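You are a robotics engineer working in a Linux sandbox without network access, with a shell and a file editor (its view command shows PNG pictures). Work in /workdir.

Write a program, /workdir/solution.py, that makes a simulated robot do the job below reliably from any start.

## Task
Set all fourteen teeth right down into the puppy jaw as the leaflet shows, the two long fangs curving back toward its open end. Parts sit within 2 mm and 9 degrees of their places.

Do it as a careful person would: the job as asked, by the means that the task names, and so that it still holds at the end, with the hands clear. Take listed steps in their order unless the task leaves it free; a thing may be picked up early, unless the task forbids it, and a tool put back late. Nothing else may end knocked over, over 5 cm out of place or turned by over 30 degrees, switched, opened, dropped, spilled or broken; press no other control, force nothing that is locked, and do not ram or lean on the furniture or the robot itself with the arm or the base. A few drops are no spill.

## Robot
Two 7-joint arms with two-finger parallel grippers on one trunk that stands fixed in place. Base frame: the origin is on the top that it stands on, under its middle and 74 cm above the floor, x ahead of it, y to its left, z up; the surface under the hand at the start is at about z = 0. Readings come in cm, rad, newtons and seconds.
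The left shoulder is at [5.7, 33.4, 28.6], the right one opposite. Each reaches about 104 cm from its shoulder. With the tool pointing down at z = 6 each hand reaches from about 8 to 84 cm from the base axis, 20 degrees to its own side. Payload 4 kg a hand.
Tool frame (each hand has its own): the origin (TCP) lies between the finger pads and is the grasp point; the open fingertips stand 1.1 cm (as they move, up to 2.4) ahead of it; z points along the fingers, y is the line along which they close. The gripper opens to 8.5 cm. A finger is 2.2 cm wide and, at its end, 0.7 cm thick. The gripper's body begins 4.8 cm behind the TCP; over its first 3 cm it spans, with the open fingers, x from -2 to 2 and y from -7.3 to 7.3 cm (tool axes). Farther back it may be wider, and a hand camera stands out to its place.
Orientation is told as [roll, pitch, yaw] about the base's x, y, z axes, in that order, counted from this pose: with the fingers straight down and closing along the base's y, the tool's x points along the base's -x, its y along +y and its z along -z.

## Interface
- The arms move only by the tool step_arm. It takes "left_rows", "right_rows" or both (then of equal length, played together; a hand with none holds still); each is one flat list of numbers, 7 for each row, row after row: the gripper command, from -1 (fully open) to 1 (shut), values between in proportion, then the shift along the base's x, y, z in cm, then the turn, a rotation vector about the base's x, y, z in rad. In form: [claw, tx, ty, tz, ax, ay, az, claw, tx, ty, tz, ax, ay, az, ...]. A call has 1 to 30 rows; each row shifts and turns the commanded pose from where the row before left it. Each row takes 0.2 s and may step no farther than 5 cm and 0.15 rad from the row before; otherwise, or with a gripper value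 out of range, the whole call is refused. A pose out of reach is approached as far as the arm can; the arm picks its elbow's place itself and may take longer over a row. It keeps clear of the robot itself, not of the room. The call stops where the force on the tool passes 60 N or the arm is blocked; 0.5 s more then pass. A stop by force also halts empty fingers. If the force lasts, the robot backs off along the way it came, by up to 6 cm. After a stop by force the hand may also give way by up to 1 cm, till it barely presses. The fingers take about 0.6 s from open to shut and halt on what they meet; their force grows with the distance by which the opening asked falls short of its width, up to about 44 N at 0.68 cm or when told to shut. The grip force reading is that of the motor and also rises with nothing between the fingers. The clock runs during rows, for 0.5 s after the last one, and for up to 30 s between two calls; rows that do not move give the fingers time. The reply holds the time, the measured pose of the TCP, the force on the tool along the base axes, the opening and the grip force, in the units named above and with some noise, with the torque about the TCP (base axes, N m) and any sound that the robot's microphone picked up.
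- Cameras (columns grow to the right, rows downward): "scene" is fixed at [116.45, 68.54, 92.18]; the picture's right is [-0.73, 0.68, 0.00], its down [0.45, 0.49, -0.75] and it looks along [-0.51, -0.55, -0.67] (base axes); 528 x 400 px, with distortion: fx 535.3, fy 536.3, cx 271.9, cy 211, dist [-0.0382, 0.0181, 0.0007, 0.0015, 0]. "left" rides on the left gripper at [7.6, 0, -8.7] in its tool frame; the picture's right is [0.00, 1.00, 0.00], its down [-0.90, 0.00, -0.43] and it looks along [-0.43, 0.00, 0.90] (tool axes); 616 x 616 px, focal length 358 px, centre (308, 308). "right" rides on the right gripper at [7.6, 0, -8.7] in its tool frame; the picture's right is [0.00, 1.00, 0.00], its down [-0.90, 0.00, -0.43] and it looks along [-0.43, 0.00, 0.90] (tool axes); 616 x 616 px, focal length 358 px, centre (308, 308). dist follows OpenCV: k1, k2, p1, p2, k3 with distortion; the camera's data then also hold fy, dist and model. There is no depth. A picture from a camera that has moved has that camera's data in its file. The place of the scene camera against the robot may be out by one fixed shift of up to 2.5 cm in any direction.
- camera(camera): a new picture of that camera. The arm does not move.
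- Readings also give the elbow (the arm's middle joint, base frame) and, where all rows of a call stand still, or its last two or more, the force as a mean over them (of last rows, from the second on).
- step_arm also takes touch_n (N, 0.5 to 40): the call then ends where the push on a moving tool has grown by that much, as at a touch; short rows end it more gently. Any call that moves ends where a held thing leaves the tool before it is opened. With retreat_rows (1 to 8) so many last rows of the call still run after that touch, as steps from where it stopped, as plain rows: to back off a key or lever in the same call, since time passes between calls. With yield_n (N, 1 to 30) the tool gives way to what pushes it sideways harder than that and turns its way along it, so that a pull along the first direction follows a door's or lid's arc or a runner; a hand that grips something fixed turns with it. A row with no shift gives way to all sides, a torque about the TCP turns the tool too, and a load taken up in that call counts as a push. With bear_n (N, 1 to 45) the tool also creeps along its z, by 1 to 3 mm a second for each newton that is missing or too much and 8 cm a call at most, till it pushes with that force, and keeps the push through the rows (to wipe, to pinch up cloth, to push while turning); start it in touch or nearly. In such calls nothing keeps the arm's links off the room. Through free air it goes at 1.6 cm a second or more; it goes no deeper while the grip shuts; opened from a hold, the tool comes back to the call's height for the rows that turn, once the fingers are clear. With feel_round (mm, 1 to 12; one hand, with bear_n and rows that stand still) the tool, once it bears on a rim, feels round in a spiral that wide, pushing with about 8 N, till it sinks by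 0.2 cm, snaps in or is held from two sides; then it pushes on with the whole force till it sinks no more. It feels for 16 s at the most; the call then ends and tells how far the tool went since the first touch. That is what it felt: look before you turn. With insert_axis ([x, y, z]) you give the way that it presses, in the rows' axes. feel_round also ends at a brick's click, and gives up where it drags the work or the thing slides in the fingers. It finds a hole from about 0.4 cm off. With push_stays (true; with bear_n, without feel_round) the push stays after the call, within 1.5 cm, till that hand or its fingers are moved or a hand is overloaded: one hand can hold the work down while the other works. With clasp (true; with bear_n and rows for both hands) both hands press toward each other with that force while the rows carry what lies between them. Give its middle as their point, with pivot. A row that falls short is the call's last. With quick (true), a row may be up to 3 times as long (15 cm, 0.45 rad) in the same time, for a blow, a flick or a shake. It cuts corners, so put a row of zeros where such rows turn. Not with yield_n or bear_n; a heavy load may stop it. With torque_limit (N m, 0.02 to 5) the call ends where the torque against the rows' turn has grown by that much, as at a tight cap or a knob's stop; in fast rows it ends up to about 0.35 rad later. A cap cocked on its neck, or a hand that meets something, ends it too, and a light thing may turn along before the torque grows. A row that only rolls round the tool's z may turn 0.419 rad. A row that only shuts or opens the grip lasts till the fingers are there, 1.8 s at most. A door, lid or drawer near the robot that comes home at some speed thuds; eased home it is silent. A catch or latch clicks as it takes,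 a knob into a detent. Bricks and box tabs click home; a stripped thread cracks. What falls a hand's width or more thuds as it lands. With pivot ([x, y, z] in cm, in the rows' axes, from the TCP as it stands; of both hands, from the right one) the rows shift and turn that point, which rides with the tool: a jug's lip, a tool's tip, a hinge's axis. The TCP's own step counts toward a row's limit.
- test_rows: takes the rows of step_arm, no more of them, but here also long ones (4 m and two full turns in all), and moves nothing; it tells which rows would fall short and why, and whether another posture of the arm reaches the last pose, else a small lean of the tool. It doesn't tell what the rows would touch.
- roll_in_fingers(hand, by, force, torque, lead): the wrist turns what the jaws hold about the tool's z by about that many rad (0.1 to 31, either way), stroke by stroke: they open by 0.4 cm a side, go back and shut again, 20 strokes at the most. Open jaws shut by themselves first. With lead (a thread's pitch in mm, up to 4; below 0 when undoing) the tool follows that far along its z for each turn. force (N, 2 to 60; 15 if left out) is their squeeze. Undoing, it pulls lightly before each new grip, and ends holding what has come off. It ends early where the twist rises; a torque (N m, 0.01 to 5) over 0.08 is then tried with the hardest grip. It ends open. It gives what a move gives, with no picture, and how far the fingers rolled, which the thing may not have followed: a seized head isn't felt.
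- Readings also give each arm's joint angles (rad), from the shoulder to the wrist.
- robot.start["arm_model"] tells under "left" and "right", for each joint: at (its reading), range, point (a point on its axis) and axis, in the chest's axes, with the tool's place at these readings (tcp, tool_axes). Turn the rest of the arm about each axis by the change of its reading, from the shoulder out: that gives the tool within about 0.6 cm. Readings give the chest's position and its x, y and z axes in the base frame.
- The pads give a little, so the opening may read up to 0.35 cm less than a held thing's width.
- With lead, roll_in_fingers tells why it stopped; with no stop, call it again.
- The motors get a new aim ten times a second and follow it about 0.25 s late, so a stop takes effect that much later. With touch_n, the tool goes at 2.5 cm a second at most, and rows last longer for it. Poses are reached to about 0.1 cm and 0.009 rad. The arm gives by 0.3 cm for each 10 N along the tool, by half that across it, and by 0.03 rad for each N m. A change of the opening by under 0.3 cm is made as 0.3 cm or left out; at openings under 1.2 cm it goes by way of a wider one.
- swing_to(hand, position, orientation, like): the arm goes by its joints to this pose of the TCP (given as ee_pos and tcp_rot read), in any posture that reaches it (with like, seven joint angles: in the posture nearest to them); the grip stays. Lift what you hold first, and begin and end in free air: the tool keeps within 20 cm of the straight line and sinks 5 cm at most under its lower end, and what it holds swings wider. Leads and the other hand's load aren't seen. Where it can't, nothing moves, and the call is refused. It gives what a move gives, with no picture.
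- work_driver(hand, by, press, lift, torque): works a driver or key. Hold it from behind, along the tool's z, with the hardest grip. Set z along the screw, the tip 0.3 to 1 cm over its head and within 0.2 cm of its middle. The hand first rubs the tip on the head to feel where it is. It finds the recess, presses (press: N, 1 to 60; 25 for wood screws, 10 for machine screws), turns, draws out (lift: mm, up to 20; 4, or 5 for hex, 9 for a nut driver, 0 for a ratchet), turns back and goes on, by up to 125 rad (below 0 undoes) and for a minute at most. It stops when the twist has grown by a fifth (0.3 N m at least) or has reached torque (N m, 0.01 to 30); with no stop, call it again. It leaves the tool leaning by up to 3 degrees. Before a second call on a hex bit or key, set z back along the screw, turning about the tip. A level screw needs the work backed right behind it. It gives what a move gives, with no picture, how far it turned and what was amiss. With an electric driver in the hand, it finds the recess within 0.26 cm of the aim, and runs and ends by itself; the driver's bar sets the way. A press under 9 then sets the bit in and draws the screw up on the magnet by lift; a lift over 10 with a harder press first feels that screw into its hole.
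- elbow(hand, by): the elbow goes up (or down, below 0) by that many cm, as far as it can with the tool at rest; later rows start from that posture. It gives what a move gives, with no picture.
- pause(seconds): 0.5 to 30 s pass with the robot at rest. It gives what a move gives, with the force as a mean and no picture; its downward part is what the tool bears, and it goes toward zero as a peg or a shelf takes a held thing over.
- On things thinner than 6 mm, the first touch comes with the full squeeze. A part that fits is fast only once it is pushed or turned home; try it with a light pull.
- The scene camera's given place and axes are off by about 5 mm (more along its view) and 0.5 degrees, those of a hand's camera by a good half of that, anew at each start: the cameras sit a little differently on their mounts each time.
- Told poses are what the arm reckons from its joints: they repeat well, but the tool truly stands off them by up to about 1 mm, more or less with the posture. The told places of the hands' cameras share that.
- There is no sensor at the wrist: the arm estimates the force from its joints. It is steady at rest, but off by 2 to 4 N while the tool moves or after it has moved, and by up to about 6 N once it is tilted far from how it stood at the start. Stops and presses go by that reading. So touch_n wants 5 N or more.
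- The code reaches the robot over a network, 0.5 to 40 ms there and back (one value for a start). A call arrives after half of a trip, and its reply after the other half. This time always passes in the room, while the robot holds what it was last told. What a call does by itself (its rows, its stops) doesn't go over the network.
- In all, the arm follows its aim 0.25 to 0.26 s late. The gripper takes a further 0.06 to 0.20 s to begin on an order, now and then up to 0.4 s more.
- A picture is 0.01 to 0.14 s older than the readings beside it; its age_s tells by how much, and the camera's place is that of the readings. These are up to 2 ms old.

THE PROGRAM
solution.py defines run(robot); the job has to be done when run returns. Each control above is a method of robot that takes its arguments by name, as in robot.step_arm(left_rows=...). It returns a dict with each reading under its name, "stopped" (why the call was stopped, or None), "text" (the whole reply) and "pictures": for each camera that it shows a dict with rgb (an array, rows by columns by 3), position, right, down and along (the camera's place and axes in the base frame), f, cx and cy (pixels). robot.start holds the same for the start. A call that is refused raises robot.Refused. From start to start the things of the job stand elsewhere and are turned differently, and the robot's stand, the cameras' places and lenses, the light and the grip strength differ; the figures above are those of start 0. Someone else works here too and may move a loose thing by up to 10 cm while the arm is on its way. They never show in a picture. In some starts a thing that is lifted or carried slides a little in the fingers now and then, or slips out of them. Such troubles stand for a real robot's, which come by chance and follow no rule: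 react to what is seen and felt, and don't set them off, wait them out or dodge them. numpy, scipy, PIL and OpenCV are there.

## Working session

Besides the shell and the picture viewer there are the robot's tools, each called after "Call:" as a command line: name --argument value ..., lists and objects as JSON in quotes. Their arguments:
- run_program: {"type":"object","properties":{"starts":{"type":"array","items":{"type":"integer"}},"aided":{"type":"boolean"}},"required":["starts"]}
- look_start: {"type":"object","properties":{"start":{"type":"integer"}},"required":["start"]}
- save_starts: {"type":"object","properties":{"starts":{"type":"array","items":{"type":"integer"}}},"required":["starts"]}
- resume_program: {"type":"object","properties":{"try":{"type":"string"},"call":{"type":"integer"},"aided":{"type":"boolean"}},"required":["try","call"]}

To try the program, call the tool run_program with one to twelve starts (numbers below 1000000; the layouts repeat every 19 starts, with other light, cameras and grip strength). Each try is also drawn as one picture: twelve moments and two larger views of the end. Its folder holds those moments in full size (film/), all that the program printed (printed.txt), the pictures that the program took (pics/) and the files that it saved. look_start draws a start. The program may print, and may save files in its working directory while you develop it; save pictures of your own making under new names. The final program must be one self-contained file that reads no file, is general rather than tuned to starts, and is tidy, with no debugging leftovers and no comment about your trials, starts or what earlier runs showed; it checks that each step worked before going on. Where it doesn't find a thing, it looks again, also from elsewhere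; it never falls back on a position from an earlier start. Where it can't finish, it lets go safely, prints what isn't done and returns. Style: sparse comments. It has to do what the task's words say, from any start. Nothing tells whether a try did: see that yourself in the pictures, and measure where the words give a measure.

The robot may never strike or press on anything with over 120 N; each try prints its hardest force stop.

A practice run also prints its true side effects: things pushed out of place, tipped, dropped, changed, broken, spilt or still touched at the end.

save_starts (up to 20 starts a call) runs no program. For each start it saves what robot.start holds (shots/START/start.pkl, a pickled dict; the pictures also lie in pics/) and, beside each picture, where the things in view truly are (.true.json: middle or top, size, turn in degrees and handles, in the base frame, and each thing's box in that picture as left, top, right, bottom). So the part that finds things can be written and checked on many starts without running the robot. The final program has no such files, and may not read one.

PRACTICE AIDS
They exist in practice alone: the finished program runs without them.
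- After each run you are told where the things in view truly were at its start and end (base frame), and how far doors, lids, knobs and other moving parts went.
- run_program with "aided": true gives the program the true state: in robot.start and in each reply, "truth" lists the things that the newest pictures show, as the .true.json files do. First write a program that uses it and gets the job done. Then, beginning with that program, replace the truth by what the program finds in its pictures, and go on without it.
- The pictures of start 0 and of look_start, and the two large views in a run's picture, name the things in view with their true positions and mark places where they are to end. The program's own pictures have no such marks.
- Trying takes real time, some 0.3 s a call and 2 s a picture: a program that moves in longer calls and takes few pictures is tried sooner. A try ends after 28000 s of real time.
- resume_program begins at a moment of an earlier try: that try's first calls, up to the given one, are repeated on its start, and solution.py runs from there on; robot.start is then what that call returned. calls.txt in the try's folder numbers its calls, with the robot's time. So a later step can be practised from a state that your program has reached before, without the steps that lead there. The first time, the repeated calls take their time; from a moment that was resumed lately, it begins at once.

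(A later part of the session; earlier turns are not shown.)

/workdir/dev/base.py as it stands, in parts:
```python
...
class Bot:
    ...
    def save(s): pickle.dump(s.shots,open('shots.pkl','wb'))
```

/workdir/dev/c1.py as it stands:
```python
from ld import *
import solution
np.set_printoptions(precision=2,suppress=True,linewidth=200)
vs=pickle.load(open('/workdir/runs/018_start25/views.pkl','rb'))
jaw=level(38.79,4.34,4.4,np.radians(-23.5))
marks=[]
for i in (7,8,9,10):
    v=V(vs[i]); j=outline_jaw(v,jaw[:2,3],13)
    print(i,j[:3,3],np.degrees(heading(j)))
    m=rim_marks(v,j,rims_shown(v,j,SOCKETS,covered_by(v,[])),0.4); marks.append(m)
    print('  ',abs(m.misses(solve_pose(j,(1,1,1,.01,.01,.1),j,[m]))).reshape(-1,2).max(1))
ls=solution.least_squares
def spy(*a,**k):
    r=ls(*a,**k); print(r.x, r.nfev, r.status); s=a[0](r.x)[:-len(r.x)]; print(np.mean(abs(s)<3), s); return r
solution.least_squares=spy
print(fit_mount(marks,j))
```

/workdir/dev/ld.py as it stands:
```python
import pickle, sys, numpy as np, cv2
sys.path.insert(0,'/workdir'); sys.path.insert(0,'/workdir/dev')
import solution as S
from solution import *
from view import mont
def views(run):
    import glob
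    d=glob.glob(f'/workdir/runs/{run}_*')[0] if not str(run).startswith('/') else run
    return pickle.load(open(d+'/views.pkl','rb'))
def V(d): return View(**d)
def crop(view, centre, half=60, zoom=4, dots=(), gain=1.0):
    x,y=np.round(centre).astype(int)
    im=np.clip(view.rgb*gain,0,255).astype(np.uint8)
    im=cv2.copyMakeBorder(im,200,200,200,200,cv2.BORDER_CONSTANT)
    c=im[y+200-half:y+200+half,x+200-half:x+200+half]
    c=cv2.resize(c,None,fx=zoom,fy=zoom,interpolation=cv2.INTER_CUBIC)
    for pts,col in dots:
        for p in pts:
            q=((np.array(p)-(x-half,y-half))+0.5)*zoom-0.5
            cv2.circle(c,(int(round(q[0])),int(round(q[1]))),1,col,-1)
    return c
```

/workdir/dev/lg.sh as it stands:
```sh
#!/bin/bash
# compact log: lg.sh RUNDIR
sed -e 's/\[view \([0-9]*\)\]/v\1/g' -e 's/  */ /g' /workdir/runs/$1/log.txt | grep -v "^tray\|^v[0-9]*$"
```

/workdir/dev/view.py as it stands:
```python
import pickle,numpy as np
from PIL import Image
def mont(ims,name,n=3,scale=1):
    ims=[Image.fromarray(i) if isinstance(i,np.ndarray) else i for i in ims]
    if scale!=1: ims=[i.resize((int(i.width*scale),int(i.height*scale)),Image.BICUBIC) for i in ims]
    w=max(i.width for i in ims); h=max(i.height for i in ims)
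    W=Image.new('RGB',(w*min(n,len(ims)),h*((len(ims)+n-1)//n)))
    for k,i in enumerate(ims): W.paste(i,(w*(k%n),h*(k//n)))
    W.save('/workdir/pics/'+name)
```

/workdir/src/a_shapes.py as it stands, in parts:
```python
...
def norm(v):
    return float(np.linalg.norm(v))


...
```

```bash
cd /workdir && dev/lg.sh 019_start44 | grep -v "socket " | uniq | cut -c1-230 | awk '/would fall short/{n++; if(n>14) next} {print}' | tail -52; tail -62 runs/019_start44/trace.txt | cut -c1-200 | head -48
```

```text
 jaw 9 of 2 + 7 [38.64 4.4 4.38] -23.53
right hand would fall short: row 6, 7, 8, 9, 10, 11, 12, 13, 14, 15 (row 6: the arm would meet the other arm; short by 3.2 cm and 0.052 rad; another posture of the arm reaches the last pose)
right hand would fall short: row 6, 7, 8, 9, 10, 11, 12, 13, 14, 15, 16 (row 6: the arm would meet the other arm; short by 2.4 cm and 0.052 rad; another posture of the arm reaches the last pose)
incisor right -3.90 [10.84 21.96 4.98 -0. 0. 2.36] [30.98 -2.3 7.06 0. 0. 2.73] 428.10
v58 tooth [11.1 21.66 0.7 ] [-0.06 0.02 0. ] 134.91 0.93
 grip 1.19 1.20 [-0.2 1. 0.2]
v59 held 1.19 [ 0. -0.01 0.06] [ 0.76 -1.23 -0.15] 0.84
 truth-est [0.1 0.03 0.12] jaw 9 of 2 + 8 [38.68 4.37 4.41] -23.53
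 in [ 0.01 0.02 -0.09] [-0.2 0.3 5.2] 1.19
v60 jaw 13 of 2 + 11 [38.68 4.36 4.41] -23.58
 seated 0.01 0.98 0.91
fang right 5.60 [ 52.76 -20.21 5.39 0.01 0. 0.88] [41.13 -4.02 7.09 -0. -0. -1.98] 461.50
v61 tooth [ 52.72 -20.24 0.69] [-0.04 -0.06 -0.01] 140.18 1.00
 grip 1.88 1.83 [0.8 0.3 0.3]
v62 held 1.88 [-0.05 -0.15 -0.03] [0.62 0.05 0.03] 0.50
 truth-est [ 0.25 -0.09 -0.02] jaw 6 of 2 + 10 [38.65 4.37 4.38] -23.54
 in [0.02 0.05 0.07] [0.7 0. 4.8] 1.85
v63 jaw 5 of 1 + 12 [38.67 4.36 4.36] -23.47
v64 jaw 6 of 0 + 9 [38.66 4.39 4.46] -23.58
v68 jaw 9 of 1 + 9 [38.66 4.38 4.45] -23.35
 jaw 7 of 1 + 8 [38.67 4.38 4.43] -23.47
 jaw 10 of 1 + 13 [38.69 4.38 4.42] -23.53
 jaw 11 of 1 + 12 [38.66 4.36 4.4 ] -23.51
fang right -5.60 [21.64 32.3 5.38 0.02 -0.01 0.79] [30.85 0.45 7.08 0. -0. -1.98] 511.50
v69 tooth [21.68 32.38 0.69] [0.02 0. 0. ] 135.24 1.00
 grip 1.85 1.83 [1.3 0.7 1.3]
TROUBLE the right arm did not get there: out of reach
right hand would fall short: row 1, 2, 3, 4 (row 1: the arm would meet the other arm; short by 0.7 cm and 0.0 rad; another posture of the arm reaches the last pose)
right hand would fall short: row 1, 2, 3, 4, 5 (row 1: the arm would meet the other arm; short by 0.7 cm and 0.0 rad; another posture of the arm reaches the last pose)
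right hand would fall short: row 1, 2, 3, 4 (row 1: the arm would meet the other arm; short by 0.7 cm and 0.0 rad; another posture of the arm reaches the last pose)
right hand would fall short: row 1, 2, 3, 4, 5 (row 1: the arm would meet the other arm; short by 0.7 cm and 0.0 rad; another posture of the arm reaches the last pose)
right hand would fall short: row 1, 2, 3, 4, 5, 6, 7, 8, 9 (row 1: the arm would meet the other arm; short by 0.7 cm and 0.0 rad; no clear posture reaches the last pose from here; it does with the tool turned by [-0.07, 0.244, 0.0
right hand would fall short: row 1, 2, 3, 4, 5, 6, 7, 8, 9 (row 1: the arm would meet the other arm; short by 0.7 cm and 0.0 rad; no clear posture reaches the last pose from here; it does with the tool turned by [0.07, 0.244, 0.0]
right hand would fall short: row 1, 2, 3, 4, 5, 6, 7, 8, 9 (row 1: the arm would meet the other arm; short by 0.7 cm and 0.0 rad; another posture of the arm reaches the last pose)
right hand would fall short: row 1, 2, 3, 4 (row 1: the arm would meet the other arm; short by 0.7 cm and 0.0 rad; another posture of the arm reaches the last pose)
right hand would fall short: row 1, 2, 3, 4, 5 (row 1: the arm would meet the other arm; short by 0.7 cm and 0.0 rad; another posture of the arm reaches the last pose)
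TROUBLE putting back no place for the fang
TROUBLE the right arm did not get out of the way
v71 jaw 12 of 1 + 12 [38.76 4.36 4.44] -23.48
fang left -5.60 [22.22 33.09 5.57 -0.31 0.31 -2.34] [30.54 -0.52 7.29 0.42 -0.18 1.16] 588.00
v76 tooth [21.72 32.43 0.7 ] [0.18 0.03 0.02] 136.20 0.99
 grip 1.85 1.83 [-0.8 0.4 3.9]
v77 held 1.85 [-0.19 -0.04 0.18] [ 0.08 -2.29 0.13] 0.80
 truth-est [-0.03 0.03 0.03] jaw 13 of 1 + 12 [38.77 4.34 4.39] -23.49
 in [ 0.05 -0.03 -0.07] [0.3 4.1 5.1] 1.85
v78 jaw 13 of 0 + 13 [38.78 4.37 4.35] -23.40
 seated -0.06 0.82 0.93
v82 jaw 13 of 0 + 14 [38.73 4.36 4.38] -23.42
 jaw 11 of 0 + 14 [38.73 4.36 4.43] -23.39
 jaw 12 of 0 + 14 [38.75 4.37 4.4 ] -23.48
 jaw 12 of 0 + 13 [38.69 4.38 4.4 ] -23.40
cpu 29 s, 83 views
206 t=481.5 right n=31  [42.67 -6.08 13.39  0.01 -0.   -1.98] F=[-0.5  0.9 -1.3] w=1.88 q=[-0.03  0.86 -1.15  1.72  0.86  1.15 -0.22] 
210 t=482.8 right n=3  [41.31 -4.05 13.4  -0.01 -0.01 -1.98] F=[ 0.1 -0.8  0.3] w=1.88 q=[ 0.04  0.85 -1.13  1.71  0.85  1.16 -0.26] 
210 t=485.1 right n=7 {'touch_n': 8} [41.22 -4.03  9.34 -0.01 -0.01 -1.98] F=[ 1.4 -0.1 -0.1] w=1.88 q=[ 0.07  0.91 -1.08  1.75  0.92  1.09 -0.33] 
210 t=485.9 right n=1  [41.24 -4.03  9.39 -0.01 -0.01 -1.98] F=[1.4 0.  0. ] w=1.88 q=[ 0.07  0.91 -1.08  1.75  0.92  1.09 -0.33] 
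210 t=486.6 right n=1  [41.23 -4.03  9.38 -0.01 -0.01 -1.98] F=[ 1.4 -0.1 -0.1] w=1.88 q=[ 0.07  0.91 -1.08  1.75  0.92  1.09 -0.33] 
210 t=489.1 right n=10 {'touch_n': 6} [41.31 -4.04  8.13 -0.01 -0.01 -1.99] F=[ 3.2 -0.6  0.5] w=1.88 q=[ 0.08  0.93 -1.06  1.76  0.95  1.06 -0.34] 
210 t=490.9 right n=5 {'touch_n': 6} [41.29 -4.    7.02 -0.01 -0.01 -1.98] F=[1.1 0.8 0.9] w=1.85 q=[ 0.09  0.94 -1.04  1.77  0.96  1.04 -0.35] stopped in row 5 (right hand): the force on the tool cha
210 t=492.6 right n=6 {'bear_n': 5, 'insert_axis': [0, 0, -1]} [41.3  -3.99  7.02 -0.01 -0.01 -1.98] F=[0.7 0.  4.8] w=1.85 q=[ 0.09  0.94 -1.04  1.77  0.96  1.04 -0.35] 
211 t=494.2 right n=2  [41.3  -4.    7.01 -0.01 -0.01 -1.98] F=[1.5 0.6 0.3] w=2.51 q=[ 0.09  0.94 -1.04  1.77  0.96  1.04 -0.35] 
211 t=495.5 right n=4  [41.3  -4.   10.82 -0.01 -0.01 -1.99] F=[ 1.  -0.9  0.7] w=2.51 q=[ 0.07  0.88 -1.09  1.74  0.89  1.1  -0.3 ] 
211 t=496.6 right n=3  [41.27 -4.   13.52 -0.01 -0.01 -1.99] F=[0.4 0.6 0.2] w=2.51 q=[ 0.04  0.85 -1.13  1.71  0.85  1.16 -0.27] 
213 t=498.5 right n=6  [40.92  8.24 20.83 -0.   -0.   -2.1 ] F=[-0.2  1.  -0.4] w=2.51 q=[ 0.37  0.87 -1.08  1.28  0.75  1.42 -0.35] 
215 t=502.8 right n=17  [42.26 -5.55 16.68  0.   -0.    2.12] F=[ 0.5  0.4 -0.1] w=8.51 q=[ 0.24  0.57 -0.62  1.68  0.38  1.   -2.01] 
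216 t=505.7 right n=11  [45.05 -3.15 21.11 -0.   -0.01 -2.91] F=[1.  1.3 0.1] w=8.51 q=[ 0.11  0.71 -0.97  1.47  0.6   1.27 -0.91] 
217 t=508.7 right n=12  [41.16 -2.   16.66 -0.    0.   -1.62] F=[0.2 1.7 1.3] w=8.51 q=[ 0.06  0.87 -1.23  1.62  0.86  1.29  0.08] 
218 t=511.5 right n=11  [37.27 -2.61 21.09  0.   -0.01 -0.36] F=[ 0.6  1.2 -0.1] w=8.51 q=[ 0.01  0.96 -1.57  1.67  0.97  1.52  1.13] 
225 t=514.9 right n=11  [21.94 31.8  15.24  0.01 -0.    0.77] F=[-0.4  0.7 -0.2] w=3.43 q=[ 1.04  1.26 -1.39  0.7   1.24  1.68  2.18] 
227 t=517.7 right n=7 {'touch_n': 10} [21.55 32.4  10.45  0.   -0.    0.79] F=[ 0.7 -0.3  1.5] w=3.43 q=[ 1.04  1.33 -1.38  0.73  1.27  1.62  2.17] 
227 t=518.5 right n=1  [21.61 32.37 10.45  0.   -0.    0.79] F=[1.2 0.4 1.2] w=3.43 q=[ 1.04  1.33 -1.38  0.73  1.27  1.62  2.17] 
227 t=519.2 right n=1  [21.69 32.41 10.4   0.   -0.    0.79] F=[0.5 0.1 0.9] w=3.43 q=[ 1.04  1.33 -1.38  0.73  1.27  1.62  2.18] 
227 t=521.9 right n=11 {'touch_n': 8} [21.78 32.55  5.8   0.01 -0.01  0.79] F=[0.9 0.2 1.3] w=3.43 q=[ 1.02  1.39 -1.37  0.79  1.31  1.55  2.15] 
227 t=523.2 right n=2  [21.87 32.5   5.76  0.   -0.01  0.79] F=[1.3 0.7 1.3] w=1.85 q=[ 1.02  1.4  -1.37  0.78  1.31  1.55  2.15] 
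228 t=524.4 right n=3  [21.86 32.39  7.56  0.   -0.01  0.79] F=[ 0.9  0.2 -0.4] w=1.85 q=[ 1.02  1.37 -1.37  0.77  1.29  1.58  2.16] 
228 t=525.5 right n=29  [21.73 32.32 13.61 -0.   -0.    0.79] F=[ 0.4  1.2 -0.1] w=1.85 q=[ 1.06  1.3  -1.4   0.68  1.27  1.68  2.2 ] 
229 t=527.0 right n=5  [21.73 32.35 13.62 -0.   -0.    0.79] F=[0.5 1.  0.2] w=1.85 q=[ 1.06  1.3  -1.4   0.68  1.27  1.68  2.2 ] 
478 t=540.7 right n=28 {'touch_n': 5} [21.81 32.55  6.11  0.01 -0.01  0.79] F=[ 0.2 -0.3 -0.5] w=1.85 q=[ 1.02  1.38 -1.35  0.79  1.3   1.55  2.15] stopped in row 19 (right hand): the force on the too
478 t=542.0 right n=2  [21.72 32.43  6.08  0.   -0.    0.79] F=[0.2 0.3 0.6] w=3.43 q=[ 1.02  1.38 -1.36  0.79  1.29  1.55  2.15] 
478 t=543.4 right n=4  [21.76 32.38  9.8   0.   -0.    0.79] F=[1.4 0.3 0. ] w=3.43 q=[ 1.03  1.33 -1.36  0.74  1.26  1.6   2.18] 
478 t=545.6 right n=31  [22.1  30.9  13.7   0.   -0.    0.75] F=[0.5 0.  1.3] w=8.51 q=[ 1.    1.28 -1.39  0.78  1.24  1.66  2.12] 
479 t=547.1 right n=5  [22.04 30.95 15.03 -0.   -0.    0.75] F=[0.1 0.  0.7] w=8.51 q=[ 1.02  1.26 -1.39  0.75  1.23  1.68  2.14] 
479 t=553.8 right n=30  [ 44.02 -55.02  34.94  -0.    -0.    -1.68] F=[1.1 1.1 0.3] w=8.51 q=[-1.26  0.71 -1.52  1.33  0.72  1.72  1.35] 
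480 t=560.2 left n=28  [38.57 -0.46 20.97 -0.    0.01  1.95] F=[-0.2  0.1  1.6] w=8.51 q=[ 0.6   0.48 -0.29  1.57  0.14  1.11  0.26] 
482 t=566.1 left n=24  [44.04 55.04 35.05  0.01 -0.    2.98] F=[-0.9  0.8  0.7] w=8.51 q=[-0.34  0.3   0.27  1.36 -0.07  1.48  0.76] 
482 t=570.2 right n=18  [ 61.15 -14.96  18.95  -0.     0.    -3.06] F=[1.1 1.6 1.6] w=8.51 q=[-0.06  0.88 -0.85  1.13  0.63  1.38 -0.62] 
483 t=573.6 right n=14  [ 55.81 -10.53  19.04   0.     0.01  -1.48] F=[ 0.8  0.9 -0.2] w=8.51 q=[-0.1   0.96 -1.2   1.28  0.87  1.45  0.65] 
484 t=577.4 right n=14  [23.61 22.22 18.84 -0.   -0.   -3.13] F=[-0.2  0.  -0.5] w=8.51 q=[ 0.94  0.84 -0.72  1.14  0.54  1.34 -1.59] 
485 t=580.8 right n=14  [18.74 27.14 18.95 -0.   -0.   -1.55] F=[0.2 0.4 0.7] w=8.51 q=[ 1.02  1.01 -1.    0.95  0.79  1.51 -0.18] 
494 t=588.0 right n=30  [ 44.   -55.04  34.98   0.    -0.     2.63] F=[ 0.6 -0.1  0.7] w=8.51 q=[-0.91  0.36 -0.57  1.34  0.18  1.5  -0.15] 
495 t=592.8 left n=21  [22.14 33.05 15.35 -0.32  0.3  -2.34] F=[-0.5  1.8  3.4] w=3.46 q=[-0.05  0.23  0.37  2.33 -0.28  1.02 -0.17] 
497 t=595.5 left n=7 {'touch_n': 10} [22.41 33.12 10.71 -0.32  0.31 -2.34] F=[-1.   0.   3.2] w=3.46 q=[-0.1   0.39  0.34  2.38 -0.37  0.86 -0.04] 
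497 t=596.2 left n=1  [22.45 33.23 10.65 -0.33  0.32 -2.34] F=[-1.3 -0.1  2.9] w=3.46 q=[-0.1   0.4   0.34  2.38 -0.37  0.87 -0.04] 
497 t=596.9 left n=1  [22.45 33.2  10.68 -0.33  0.32 -2.34] F=[-1.3 -0.2  2.9] w=3.46 q=[-0.1   0.39  0.34  2.38 -0.37  0.87 -0.04] 
497 t=599.6 left n=11 {'touch_n': 8} [22.43 33.2   5.62 -0.33  0.32 -2.34] F=[-0.8  1.   3.9] w=3.46 q=[-0.17  0.56  0.27  2.41 -0.49  0.68  0.09] 
497 t=600.8 left n=2  [22.42 33.2   5.62 -0.33  0.31 -2.34] F=[-0.8  0.4  3.9] w=1.85 q=[-0.17  0.56  0.27  2.42 -0.5   0.68  0.1 ] 
498 t=601.9 left n=3  [22.5  33.21  7.61 -0.33  0.32 -2.34] F=[-1.3  0.1  0. ] w=1.85 q=[-0.14  0.49  0.3   2.4  -0.44  0.76  0.03] 
498 t=609.6 left n=33  [28.82  1.39 15.45  0.42 -0.17  1.16] F=[-1.5  2.4  1.3] w=1.85 q=[ 0.96  0.62 -0.36  1.67  0.5   1.29  0.45] 
502 t=610.9 left n=3  [30.51 -0.58 15.45  0.39 -0.17  1.16] F=[-1.5  2.1  0.5] w=1.85 q=[ 0.94  0.65 -0.35  1.6   0.5   1.3   0.49] 
502 t=613.9 left n=8 {'touch_n': 8} [30.5  -0.59  9.79  0.38 -0.17  1.16] F=[0.2 1.3 1.2] w=1.85 q=[ 0.96  0.73 -0.33  1.67  0.55  1.16  0.41] 
```

View /workdir/runs/019_start44/film.png

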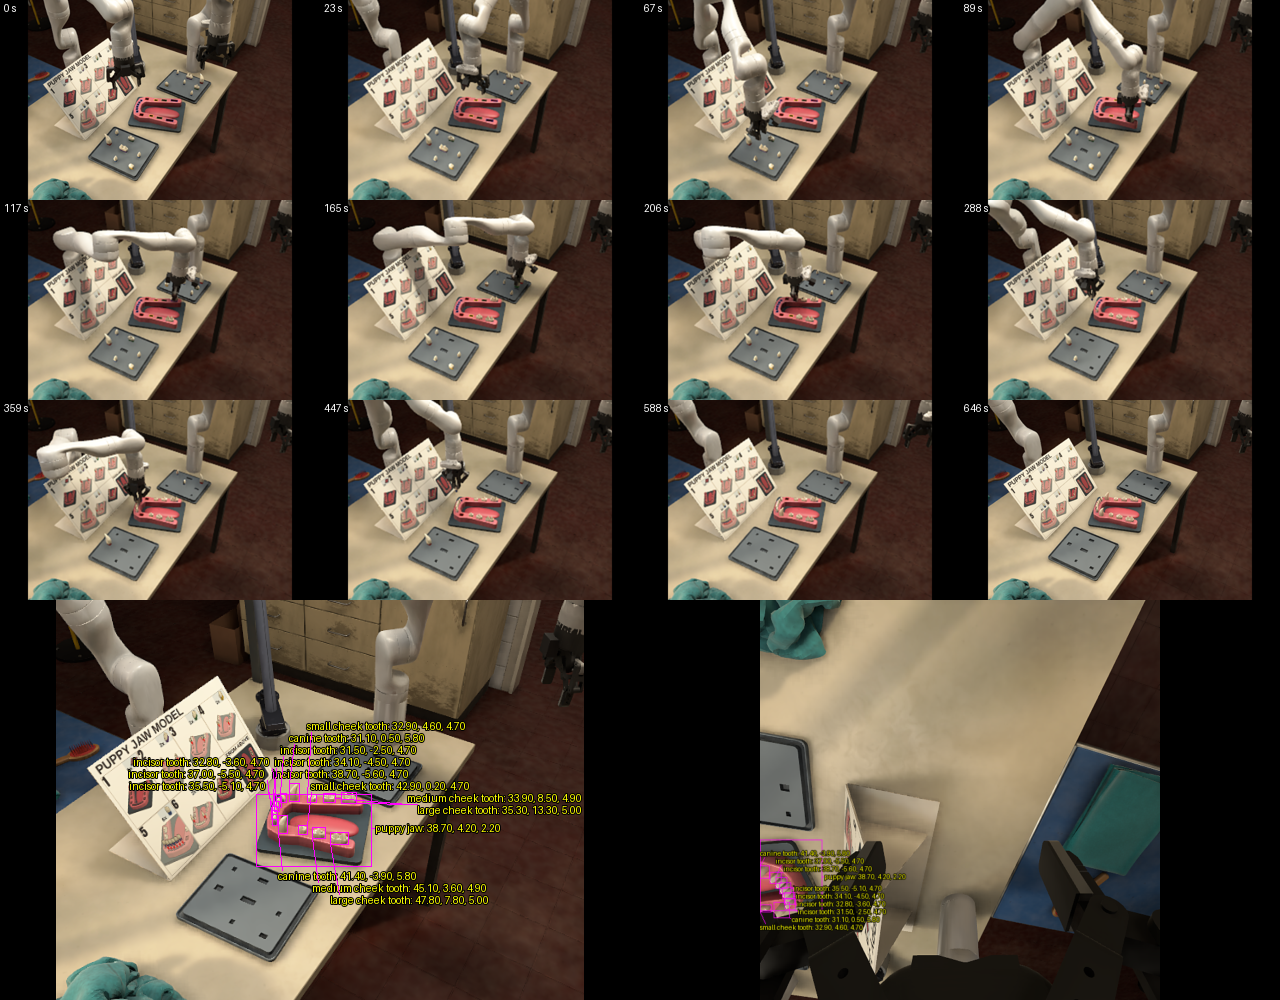

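```bash
cd /workdir && grep right runs/019_start44/trace.txt | awk 'NR%7==1' | sed 's/{.*}//; s/F=.*w=/ /' | cut -c1-130 | head -44; cd dev; sed -i 's/018_start25/019_start25/' c1.py; head -16 ../runs/019_start25/log.txt | tr '\n' ' ' | cut -c1-600; python3 c1.py | cut -c1-200 | head -14
```

```text
2 t=3.1 right n=5  [45.   -9.32 26.04  0.   -0.    0.  ]  8.51 q=[ 0.22  0.44 -0.49  1.51  0.21  1.25  2.41] 
14 t=54.0 right n=14  [ 55.73 -10.52  19.07   0.    -0.    -1.48]  8.51 q=[ 0.33  0.66 -0.17  1.31  0.12  1.18  1.15] 
34 t=72.9 right n=7  [ 57.64 -14.46   5.05  -0.     0.    -2.27]  3.27 q=[ 0.36  0.84  0.03  1.45 -0.03  0.85  0.55] 
39 t=83.1 right n=1  [47.74  7.83  9.15  0.01  0.   -1.98]  1.68 q=[ 0.74  0.85 -0.06  1.27  0.04  1.02  0.36] 
47 t=98.6 right n=11  [16.57 27.17 13.1  -0.09  0.09 -2.35]  3.27 q=[ 1.01  1.22 -1.24  0.89  0.98  1.62 -1.04] 
50 t=109.7 right n=11  [32.81 13.41 13.16 -0.11  0.05 -1.99]  1.72 q=[ 0.54  1.16 -1.33  1.25  1.04  1.59 -0.57] 
54 t=120.4 right n=6  [35.43 13.49  7.21 -0.09  0.09 -1.97]  1.72 q=[ 0.5   1.26 -1.3   1.25  1.1   1.51 -0.49] 
61 t=131.9 right n=1  [ 52.9  -10.69   7.76   0.     0.01  -2.27]  3.14 q=[-0.16  1.2  -1.33  1.52  1.18  1.37 -0.4 ] 
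66 t=142.9 right n=1  [45.03  3.59  9.13  0.01  0.02 -2.  ]  1.49 q=[ 0.16  1.2  -1.35  1.44  1.15  1.4  -0.38] 
67 t=153.2 right n=3  [45.07  3.54 13.54  0.02  0.02 -2.  ]  2.21 q=[ 0.15  1.14 -1.39  1.4   1.09  1.47 -0.35] 
74 t=164.8 right n=3  [25.88 28.11  7.   -0.   -0.   -2.34]  1.49 q=[ 0.89  1.27 -1.18  0.96  1.1   1.44 -0.95] 
78 t=176.4 right n=4  [33.97  8.43  7.01  0.03  0.04 -1.97]  1.49 q=[ 0.31  1.19 -1.33  1.61  1.16  1.3  -0.65] 
85 t=188.1 right n=1  [19.66 13.18  7.31 -0.    0.01 -2.36]  3.00 q=[ 0.65  1.08 -1.22  1.67  1.08  1.21 -1.35] 
90 t=198.8 right n=7  [32.87  4.4   9.01  0.01  0.02 -1.97]  1.35 q=[ 0.24  1.12 -1.36  1.73  1.13  1.29 -0.69] 
91 t=208.7 right n=4  [32.85  4.44 10.88  0.02  0.02 -1.97]  2.08 q=[ 0.23  1.09 -1.38  1.72  1.09  1.32 -0.67] 
97 t=220.3 right n=2  [ 67.   -12.64   4.99   0.     0.    -2.26]  1.35 q=[-0.06  1.34 -1.27  0.97  1.21  1.46  0.02] 
102 t=231.9 right n=10  [42.97  0.19  7.96  0.    0.01 -1.98]  1.35 q=[ 0.09  1.18 -1.35  1.61  1.17  1.35 -0.44] 
109 t=250.0 right n=8  [ 48.08 -16.3    7.42  -0.     0.     2.44]  2.77 q=[-0.24  0.94 -1.05  1.78  0.95  1.04 -1.89] 
114 t=259.3 right n=3  [38.6  -5.51 13.07 -0.02 -0.02  2.73]  1.19 q=[ 0.02  0.83 -1.18  1.82  0.89  1.13 -1.93] 
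115 t=269.7 right n=2  [38.51 -5.54  7.04 -0.02 -0.03  2.73]  1.88 q=[ 0.08  0.9  -1.06  1.89  1.    1.   -2.02] 
121 t=282.4 right n=5  [62.03 -8.46  4.99 -0.    0.    2.44]  2.81 q=[ 0.03  1.18 -0.97  1.14  0.93  1.26 -1.64] 
126 t=293.0 right n=1  [36.44 -5.19  9.16 -0.04 -0.01  2.73]  1.19 q=[ 0.1   0.86 -1.09  1.89  0.94  1.04 -2.03] 
131 t=306.7 right n=9  [ 61.72 -18.13  12.95   0.01   0.     2.45]  2.81 q=[-0.2   1.03 -1.05  1.23  0.87  1.34 -1.5 ] 
134 t=318.4 right n=13  [32.85 -6.47 13.01 -0.    0.    2.73]  1.19 q=[ 0.02  0.75 -1.19  1.97  0.83  1.03 -2.01] 
138 t=329.0 right n=6  [34.84 -4.81  7.15 -0.03 -0.03  2.72]  1.19 q=[ 0.15  0.85 -1.03  1.95  0.97  0.95 -2.11] 
145 t=344.1 right n=1  [29.83 24.25  7.39  0.    0.   -0.79]  2.81 q=[ 0.73  1.33 -1.4   1.08  1.28  1.53  0.56] 
150 t=355.3 right n=1  [33.55 -4.24  9.22 -0.    0.02 -0.41]  1.19 q=[ 0.02  1.25 -1.6   1.94  1.25  1.48  0.78] 
151 t=365.6 right n=3  [33.48 -4.28 13.46  0.    0.01 -0.4 ]  1.88 q=[ 0.01  1.19 -1.66  1.89  1.16  1.53  0.82] 
168 t=388.9 right n=8  [20.37 23.04  7.42 -0.   -0.   -0.78]  2.77 q=[ 0.8   1.3  -1.39  1.28  1.26  1.48  0.32] 
173 t=398.8 right n=3  [32.25 -3.26 13.04 -0.03  0.04 -0.4 ]  1.25 q=[ 0.07  1.21 -1.66  1.86  1.15  1.56  0.8 ] 
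174 t=409.2 right n=2  [32.33 -3.31  6.91 -0.04  0.04 -0.41]  1.88 q=[ 0.08  1.31 -1.57  1.92  1.28  1.5   0.75] 
182 t=428.1 right n=11  [28.65 -2.77 21.14  0.    0.   -0.22]  8.51 q=[ 0.12  1.13 -1.87  1.84  1.06  1.71  0.86] 
194 t=443.6 right n=3  [10.77 21.99  7.07  0.01 -0.    2.35]  1.19 q=[ 1.11  0.94 -0.72  1.41  0.67  1.03 -2.75] 
198 t=455.8 right n=4  [30.98 -2.24  7.1  -0.01 -0.01  2.72]  1.19 q=[ 0.33  0.75 -0.86  1.98  0.83  0.81 -2.09] 
205 t=468.3 right n=1  [ 52.73 -20.2   10.37   0.    -0.     0.87]  3.46 q=[ 0.01  0.68 -0.41  1.66  0.33  0.87 -2.81] 
210 t=485.1 right n=7  [41.22 -4.03  9.34 -0.01 -0.01 -1.98]  1.88 q=[ 0.07  0.91 -1.08  1.75  0.92  1.09 -0.33] 
211 t=495.5 right n=4  [41.3  -4.   10.82 -0.01 -0.01 -1.99]  2.51 q=[ 0.07  0.88 -1.09  1.74  0.89  1.1  -0.3 ] 
225 t=514.9 right n=11  [21.94 31.8  15.24  0.01 -0.    0.77]  3.43 q=[ 1.04  1.26 -1.39  0.7   1.24  1.68  2.18] 
228 t=525.5 right n=29  [21.73 32.32 13.61 -0.   -0.    0.79]  1.85 q=[ 1.06  1.3  -1.4   0.68  1.27  1.68  2.2 ] 
479 t=553.8 right n=30  [ 44.02 -55.02  34.94  -0.    -0.    -1.68]  8.51 q=[-1.26  0.71 -1.52  1.33  0.72  1.72  1.35] 
[view 0] [view 1] [view 2] [view 3] [view 4] [view 5] [view 6] calibrate left [13, 13, 12, 14] (array([-0.2 ,  0.06,  0.61]), array([-0.37, -0.06,  0.3 ]), array([38.82,  4.33,  4.41]), -23.905133450799337) [view 7] [view 8] [view 9] [view 10] calibrate right [13, 14, 12, 14] None TROUBLE the jaw's rims could not be measured [view 11] [view 12] 
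7 [38.91  4.34  4.4 ] -23.399999999999988
   [0.   0.03 0.03 0.04 0.01 0.02 0.01 0.05 0.01 0.02 0.02 0.   0.05]
8 [38.91  4.34  4.4 ] -23.399999999999988
   [0.02 0.02 0.04 0.02 0.04 0.05 0.05 0.12 0.08 0.03 0.02 0.01 0.1  0.06]
9 [38.91  4.34  4.4 ] -23.399999999999988
   [0.04 0.02 0.05 0.01 0.04 0.05 0.09 0.02 0.03 0.02 0.04 0.04]
10 [38.91  4.34  4.4 ] -23.399999999999988
   [0.06 0.04 0.03 0.03 0.02 0.03 0.06 0.01 0.01 0.03 0.03 0.01 0.02 0.04]
[ 0.2  -0.28  0.39 -0.08 -0.37 -0.1   0.01 -0.    0.05  0.    0.84  0.15 -0.58  0.38 -0.28 -0.47 -0.69  0.38  0.82 -0.56 -1.38  1.12 -0.11  0.    0.6  -0.88  1.84 -8.05 -0.02 -0.55 -0.86  1.1   0.03
  2.  ] 19 2
1.0 [-0.06  0.14 -0.33 -1.19  0.34  0.24  0.33 -1.05  0.66  0.24  0.34 -0.41 -0.2   0.2  -0.37 -0.11 -0.29  0.27 -0.34  0.26 -0.41  0.42 -0.24  0.28  0.61  0.16  1.84 -0.22 -0.33 -0.12  0.81 -0.63 -0.
 -0.44  0.69 -0.67 -0.08 -0.5  -0.09  0.3  -1.22  0.3   0.09  0.2  -0.22  0.3  -0.33  0.53 -0.43  0.45 -0.8   0.28 -0.4   0.52  0.84  0.23 -2.26  0.25  0.09 -0.54 -1.63 -0.43 -0.04 -0.34 -0.89 -0.81
  1.27  0.22  0.84  0.44  0.56  0.59  0.67  0.27  0.43  0.48  0.33 -0.01  0.29 -1.41 -0.13 -0.74 -0.53 -0.99 -0.46 -0.23 -0.46 -0.58 -0.42  0.02  0.14 -0.1   0.46  0.4   0.2   0.45  0.44  0.58  0.04
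  0.38  0.36  0.49 -0.27  0.13  0.39  0.43]
```

```bash
cd /workdir/dev && cat > s1.py <<'E'
from ld import *
from PIL import Image
d='/workdir/runs/'+sys.argv[1]
vs=pickle.load(open(d+'/views.pkl','rb'))
ims=[np.clip(V(vs[int(i)]).rgb,0,255).astype(np.uint8) for i in sys.argv[2:]]
while len(ims)%2: ims.append(ims[0]*0)
Image.fromarray(np.vstack([np.hstack(ims[i:i+2]) for i in range(0,len(ims),2)])).save('/tmp/s1.png')
E
python3 s1.py 019_start44 44 62 63 64
```

```text
(no output)
```

View /tmp/s1.png

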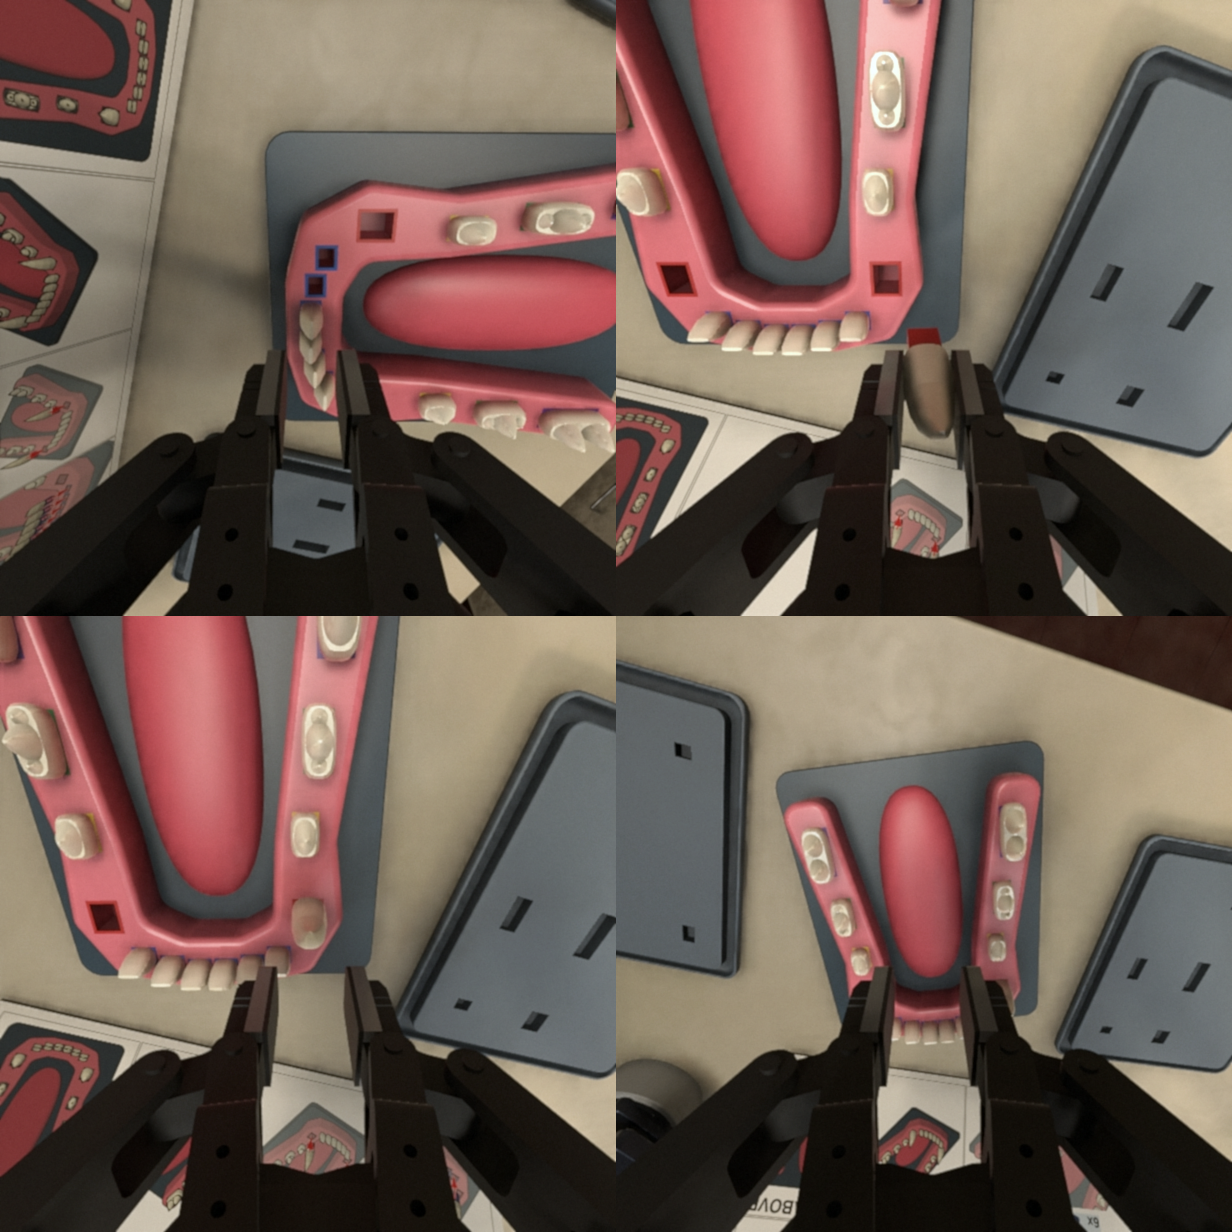

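```bash
cd /workdir/dev && cat > k1.py <<'E'
import pickle,json,glob,numpy as np
np.set_printoptions(precision=1,suppress=True,linewidth=200)
def segd(p,q,a,b):
    t=np.linspace(0,1,60)[:,None]; A=p+(q-p)*t; B=a+(b-a)*t
    return np.linalg.norm(A[:,None]-B[None],axis=2).min()
for s in range(59):
    st=pickle.load(open(f'/workdir/shots/{s}/start.pkl','rb'))
    eye=np.array(st['pictures']['scene']['position'])
    T=[t for t in json.load(open(f'/workdir/shots/{s}/pics/000_scene.true.json'))['things'] if 'tooth' in t['name'] or t['name']=='puppy jaw']
    out=[]
    for off in ((38,22),(26,26),(30,22)):
        d=99
        for sg in (1,-1):
            h=np.array([5.7+off[0],sg*(33.4+off[1]),33.]); w=h+(0,0,32); sh=np.array([5.7,sg*33.4,28.6]); el=sh+np.r_[np.array([off[0],sg*off[1]])*(0.3 if off[0]>35 else 0.14),41]
            for t in T:
                d=min(d,*[segd(eye,np.array(t['centre']),a,b) for a,b in ((h,w),(w,el),(el,sh))])
        out.append(d)
    if s<19 or min(out)<10: print(s,eye,np.array(out))
m=st['arm_model']['left']; print(np.array(m['point']),m['tcp'],st['left_elbow'],st['chest position'])
E
python3 k1.py
```

```text
0 [116.5  68.5  92.2] [21.1 32.  27. ]
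1 [97.  50.7 65. ] [26.6 37.  31.8]
2 [83.8 73.5 58.5] [15.1 25.8 21.6]
3 [82.2 45.  74.7] [25.3 35.5 30. ]
4 [ 90.2 -80.9  85.6] [18.5 30.3 24.7]
5 [127.9  38.1  63.7] [40.1 44.7 44.7]
6 [107.8   4.2  67.7] [27.9 27.9 27.9]
7 [72.2 63.9 77.7] [ 9.5 21.3 16. ]
8 [88.5 48.7 76.2] [21.  31.8 26.6]
9 [ 70.6 -60.9  73.1] [13.8 25.1 19.4]
10 [ 91.5 -51.3  75.7] [24.  34.8 29.4]
11 [ 61.1 -56.9  65.3] [14.6 27.1 21.7]
12 [ 83.8 -59.4 110.8] [24.  35.1 29.4]
13 [ 94.2 -43.9  68.4] [30.7 38.2 35.2]
14 [116.2 -60.   95. ] [30.3 36.7 33.6]
15 [84.2 36.8 82.3] [27.3 37.1 31.6]
16 [ 94.8 -72.5 101.5] [19.3 30.7 25.1]
17 [ 84.5 -44.8  83.8] [23.1 33.7 28.2]
18 [84.6 48.7 82.8] [15.9 26.6 21.4]
[[  6.   33.  -12.8]
 [  6.   33.5   0. ]
 [ 12.3  34.4  20.1]
 [ 18.2  34.1  40.2]
 [ 34.6  22.1  35.2]
 [ 43.   16.3  32.6]
 [ 43.   16.2  15.9]] [43.04, 16.24, 1.69] [18.2, 34.11, 68.81] [-0.0, 0.01, 28.59]
```

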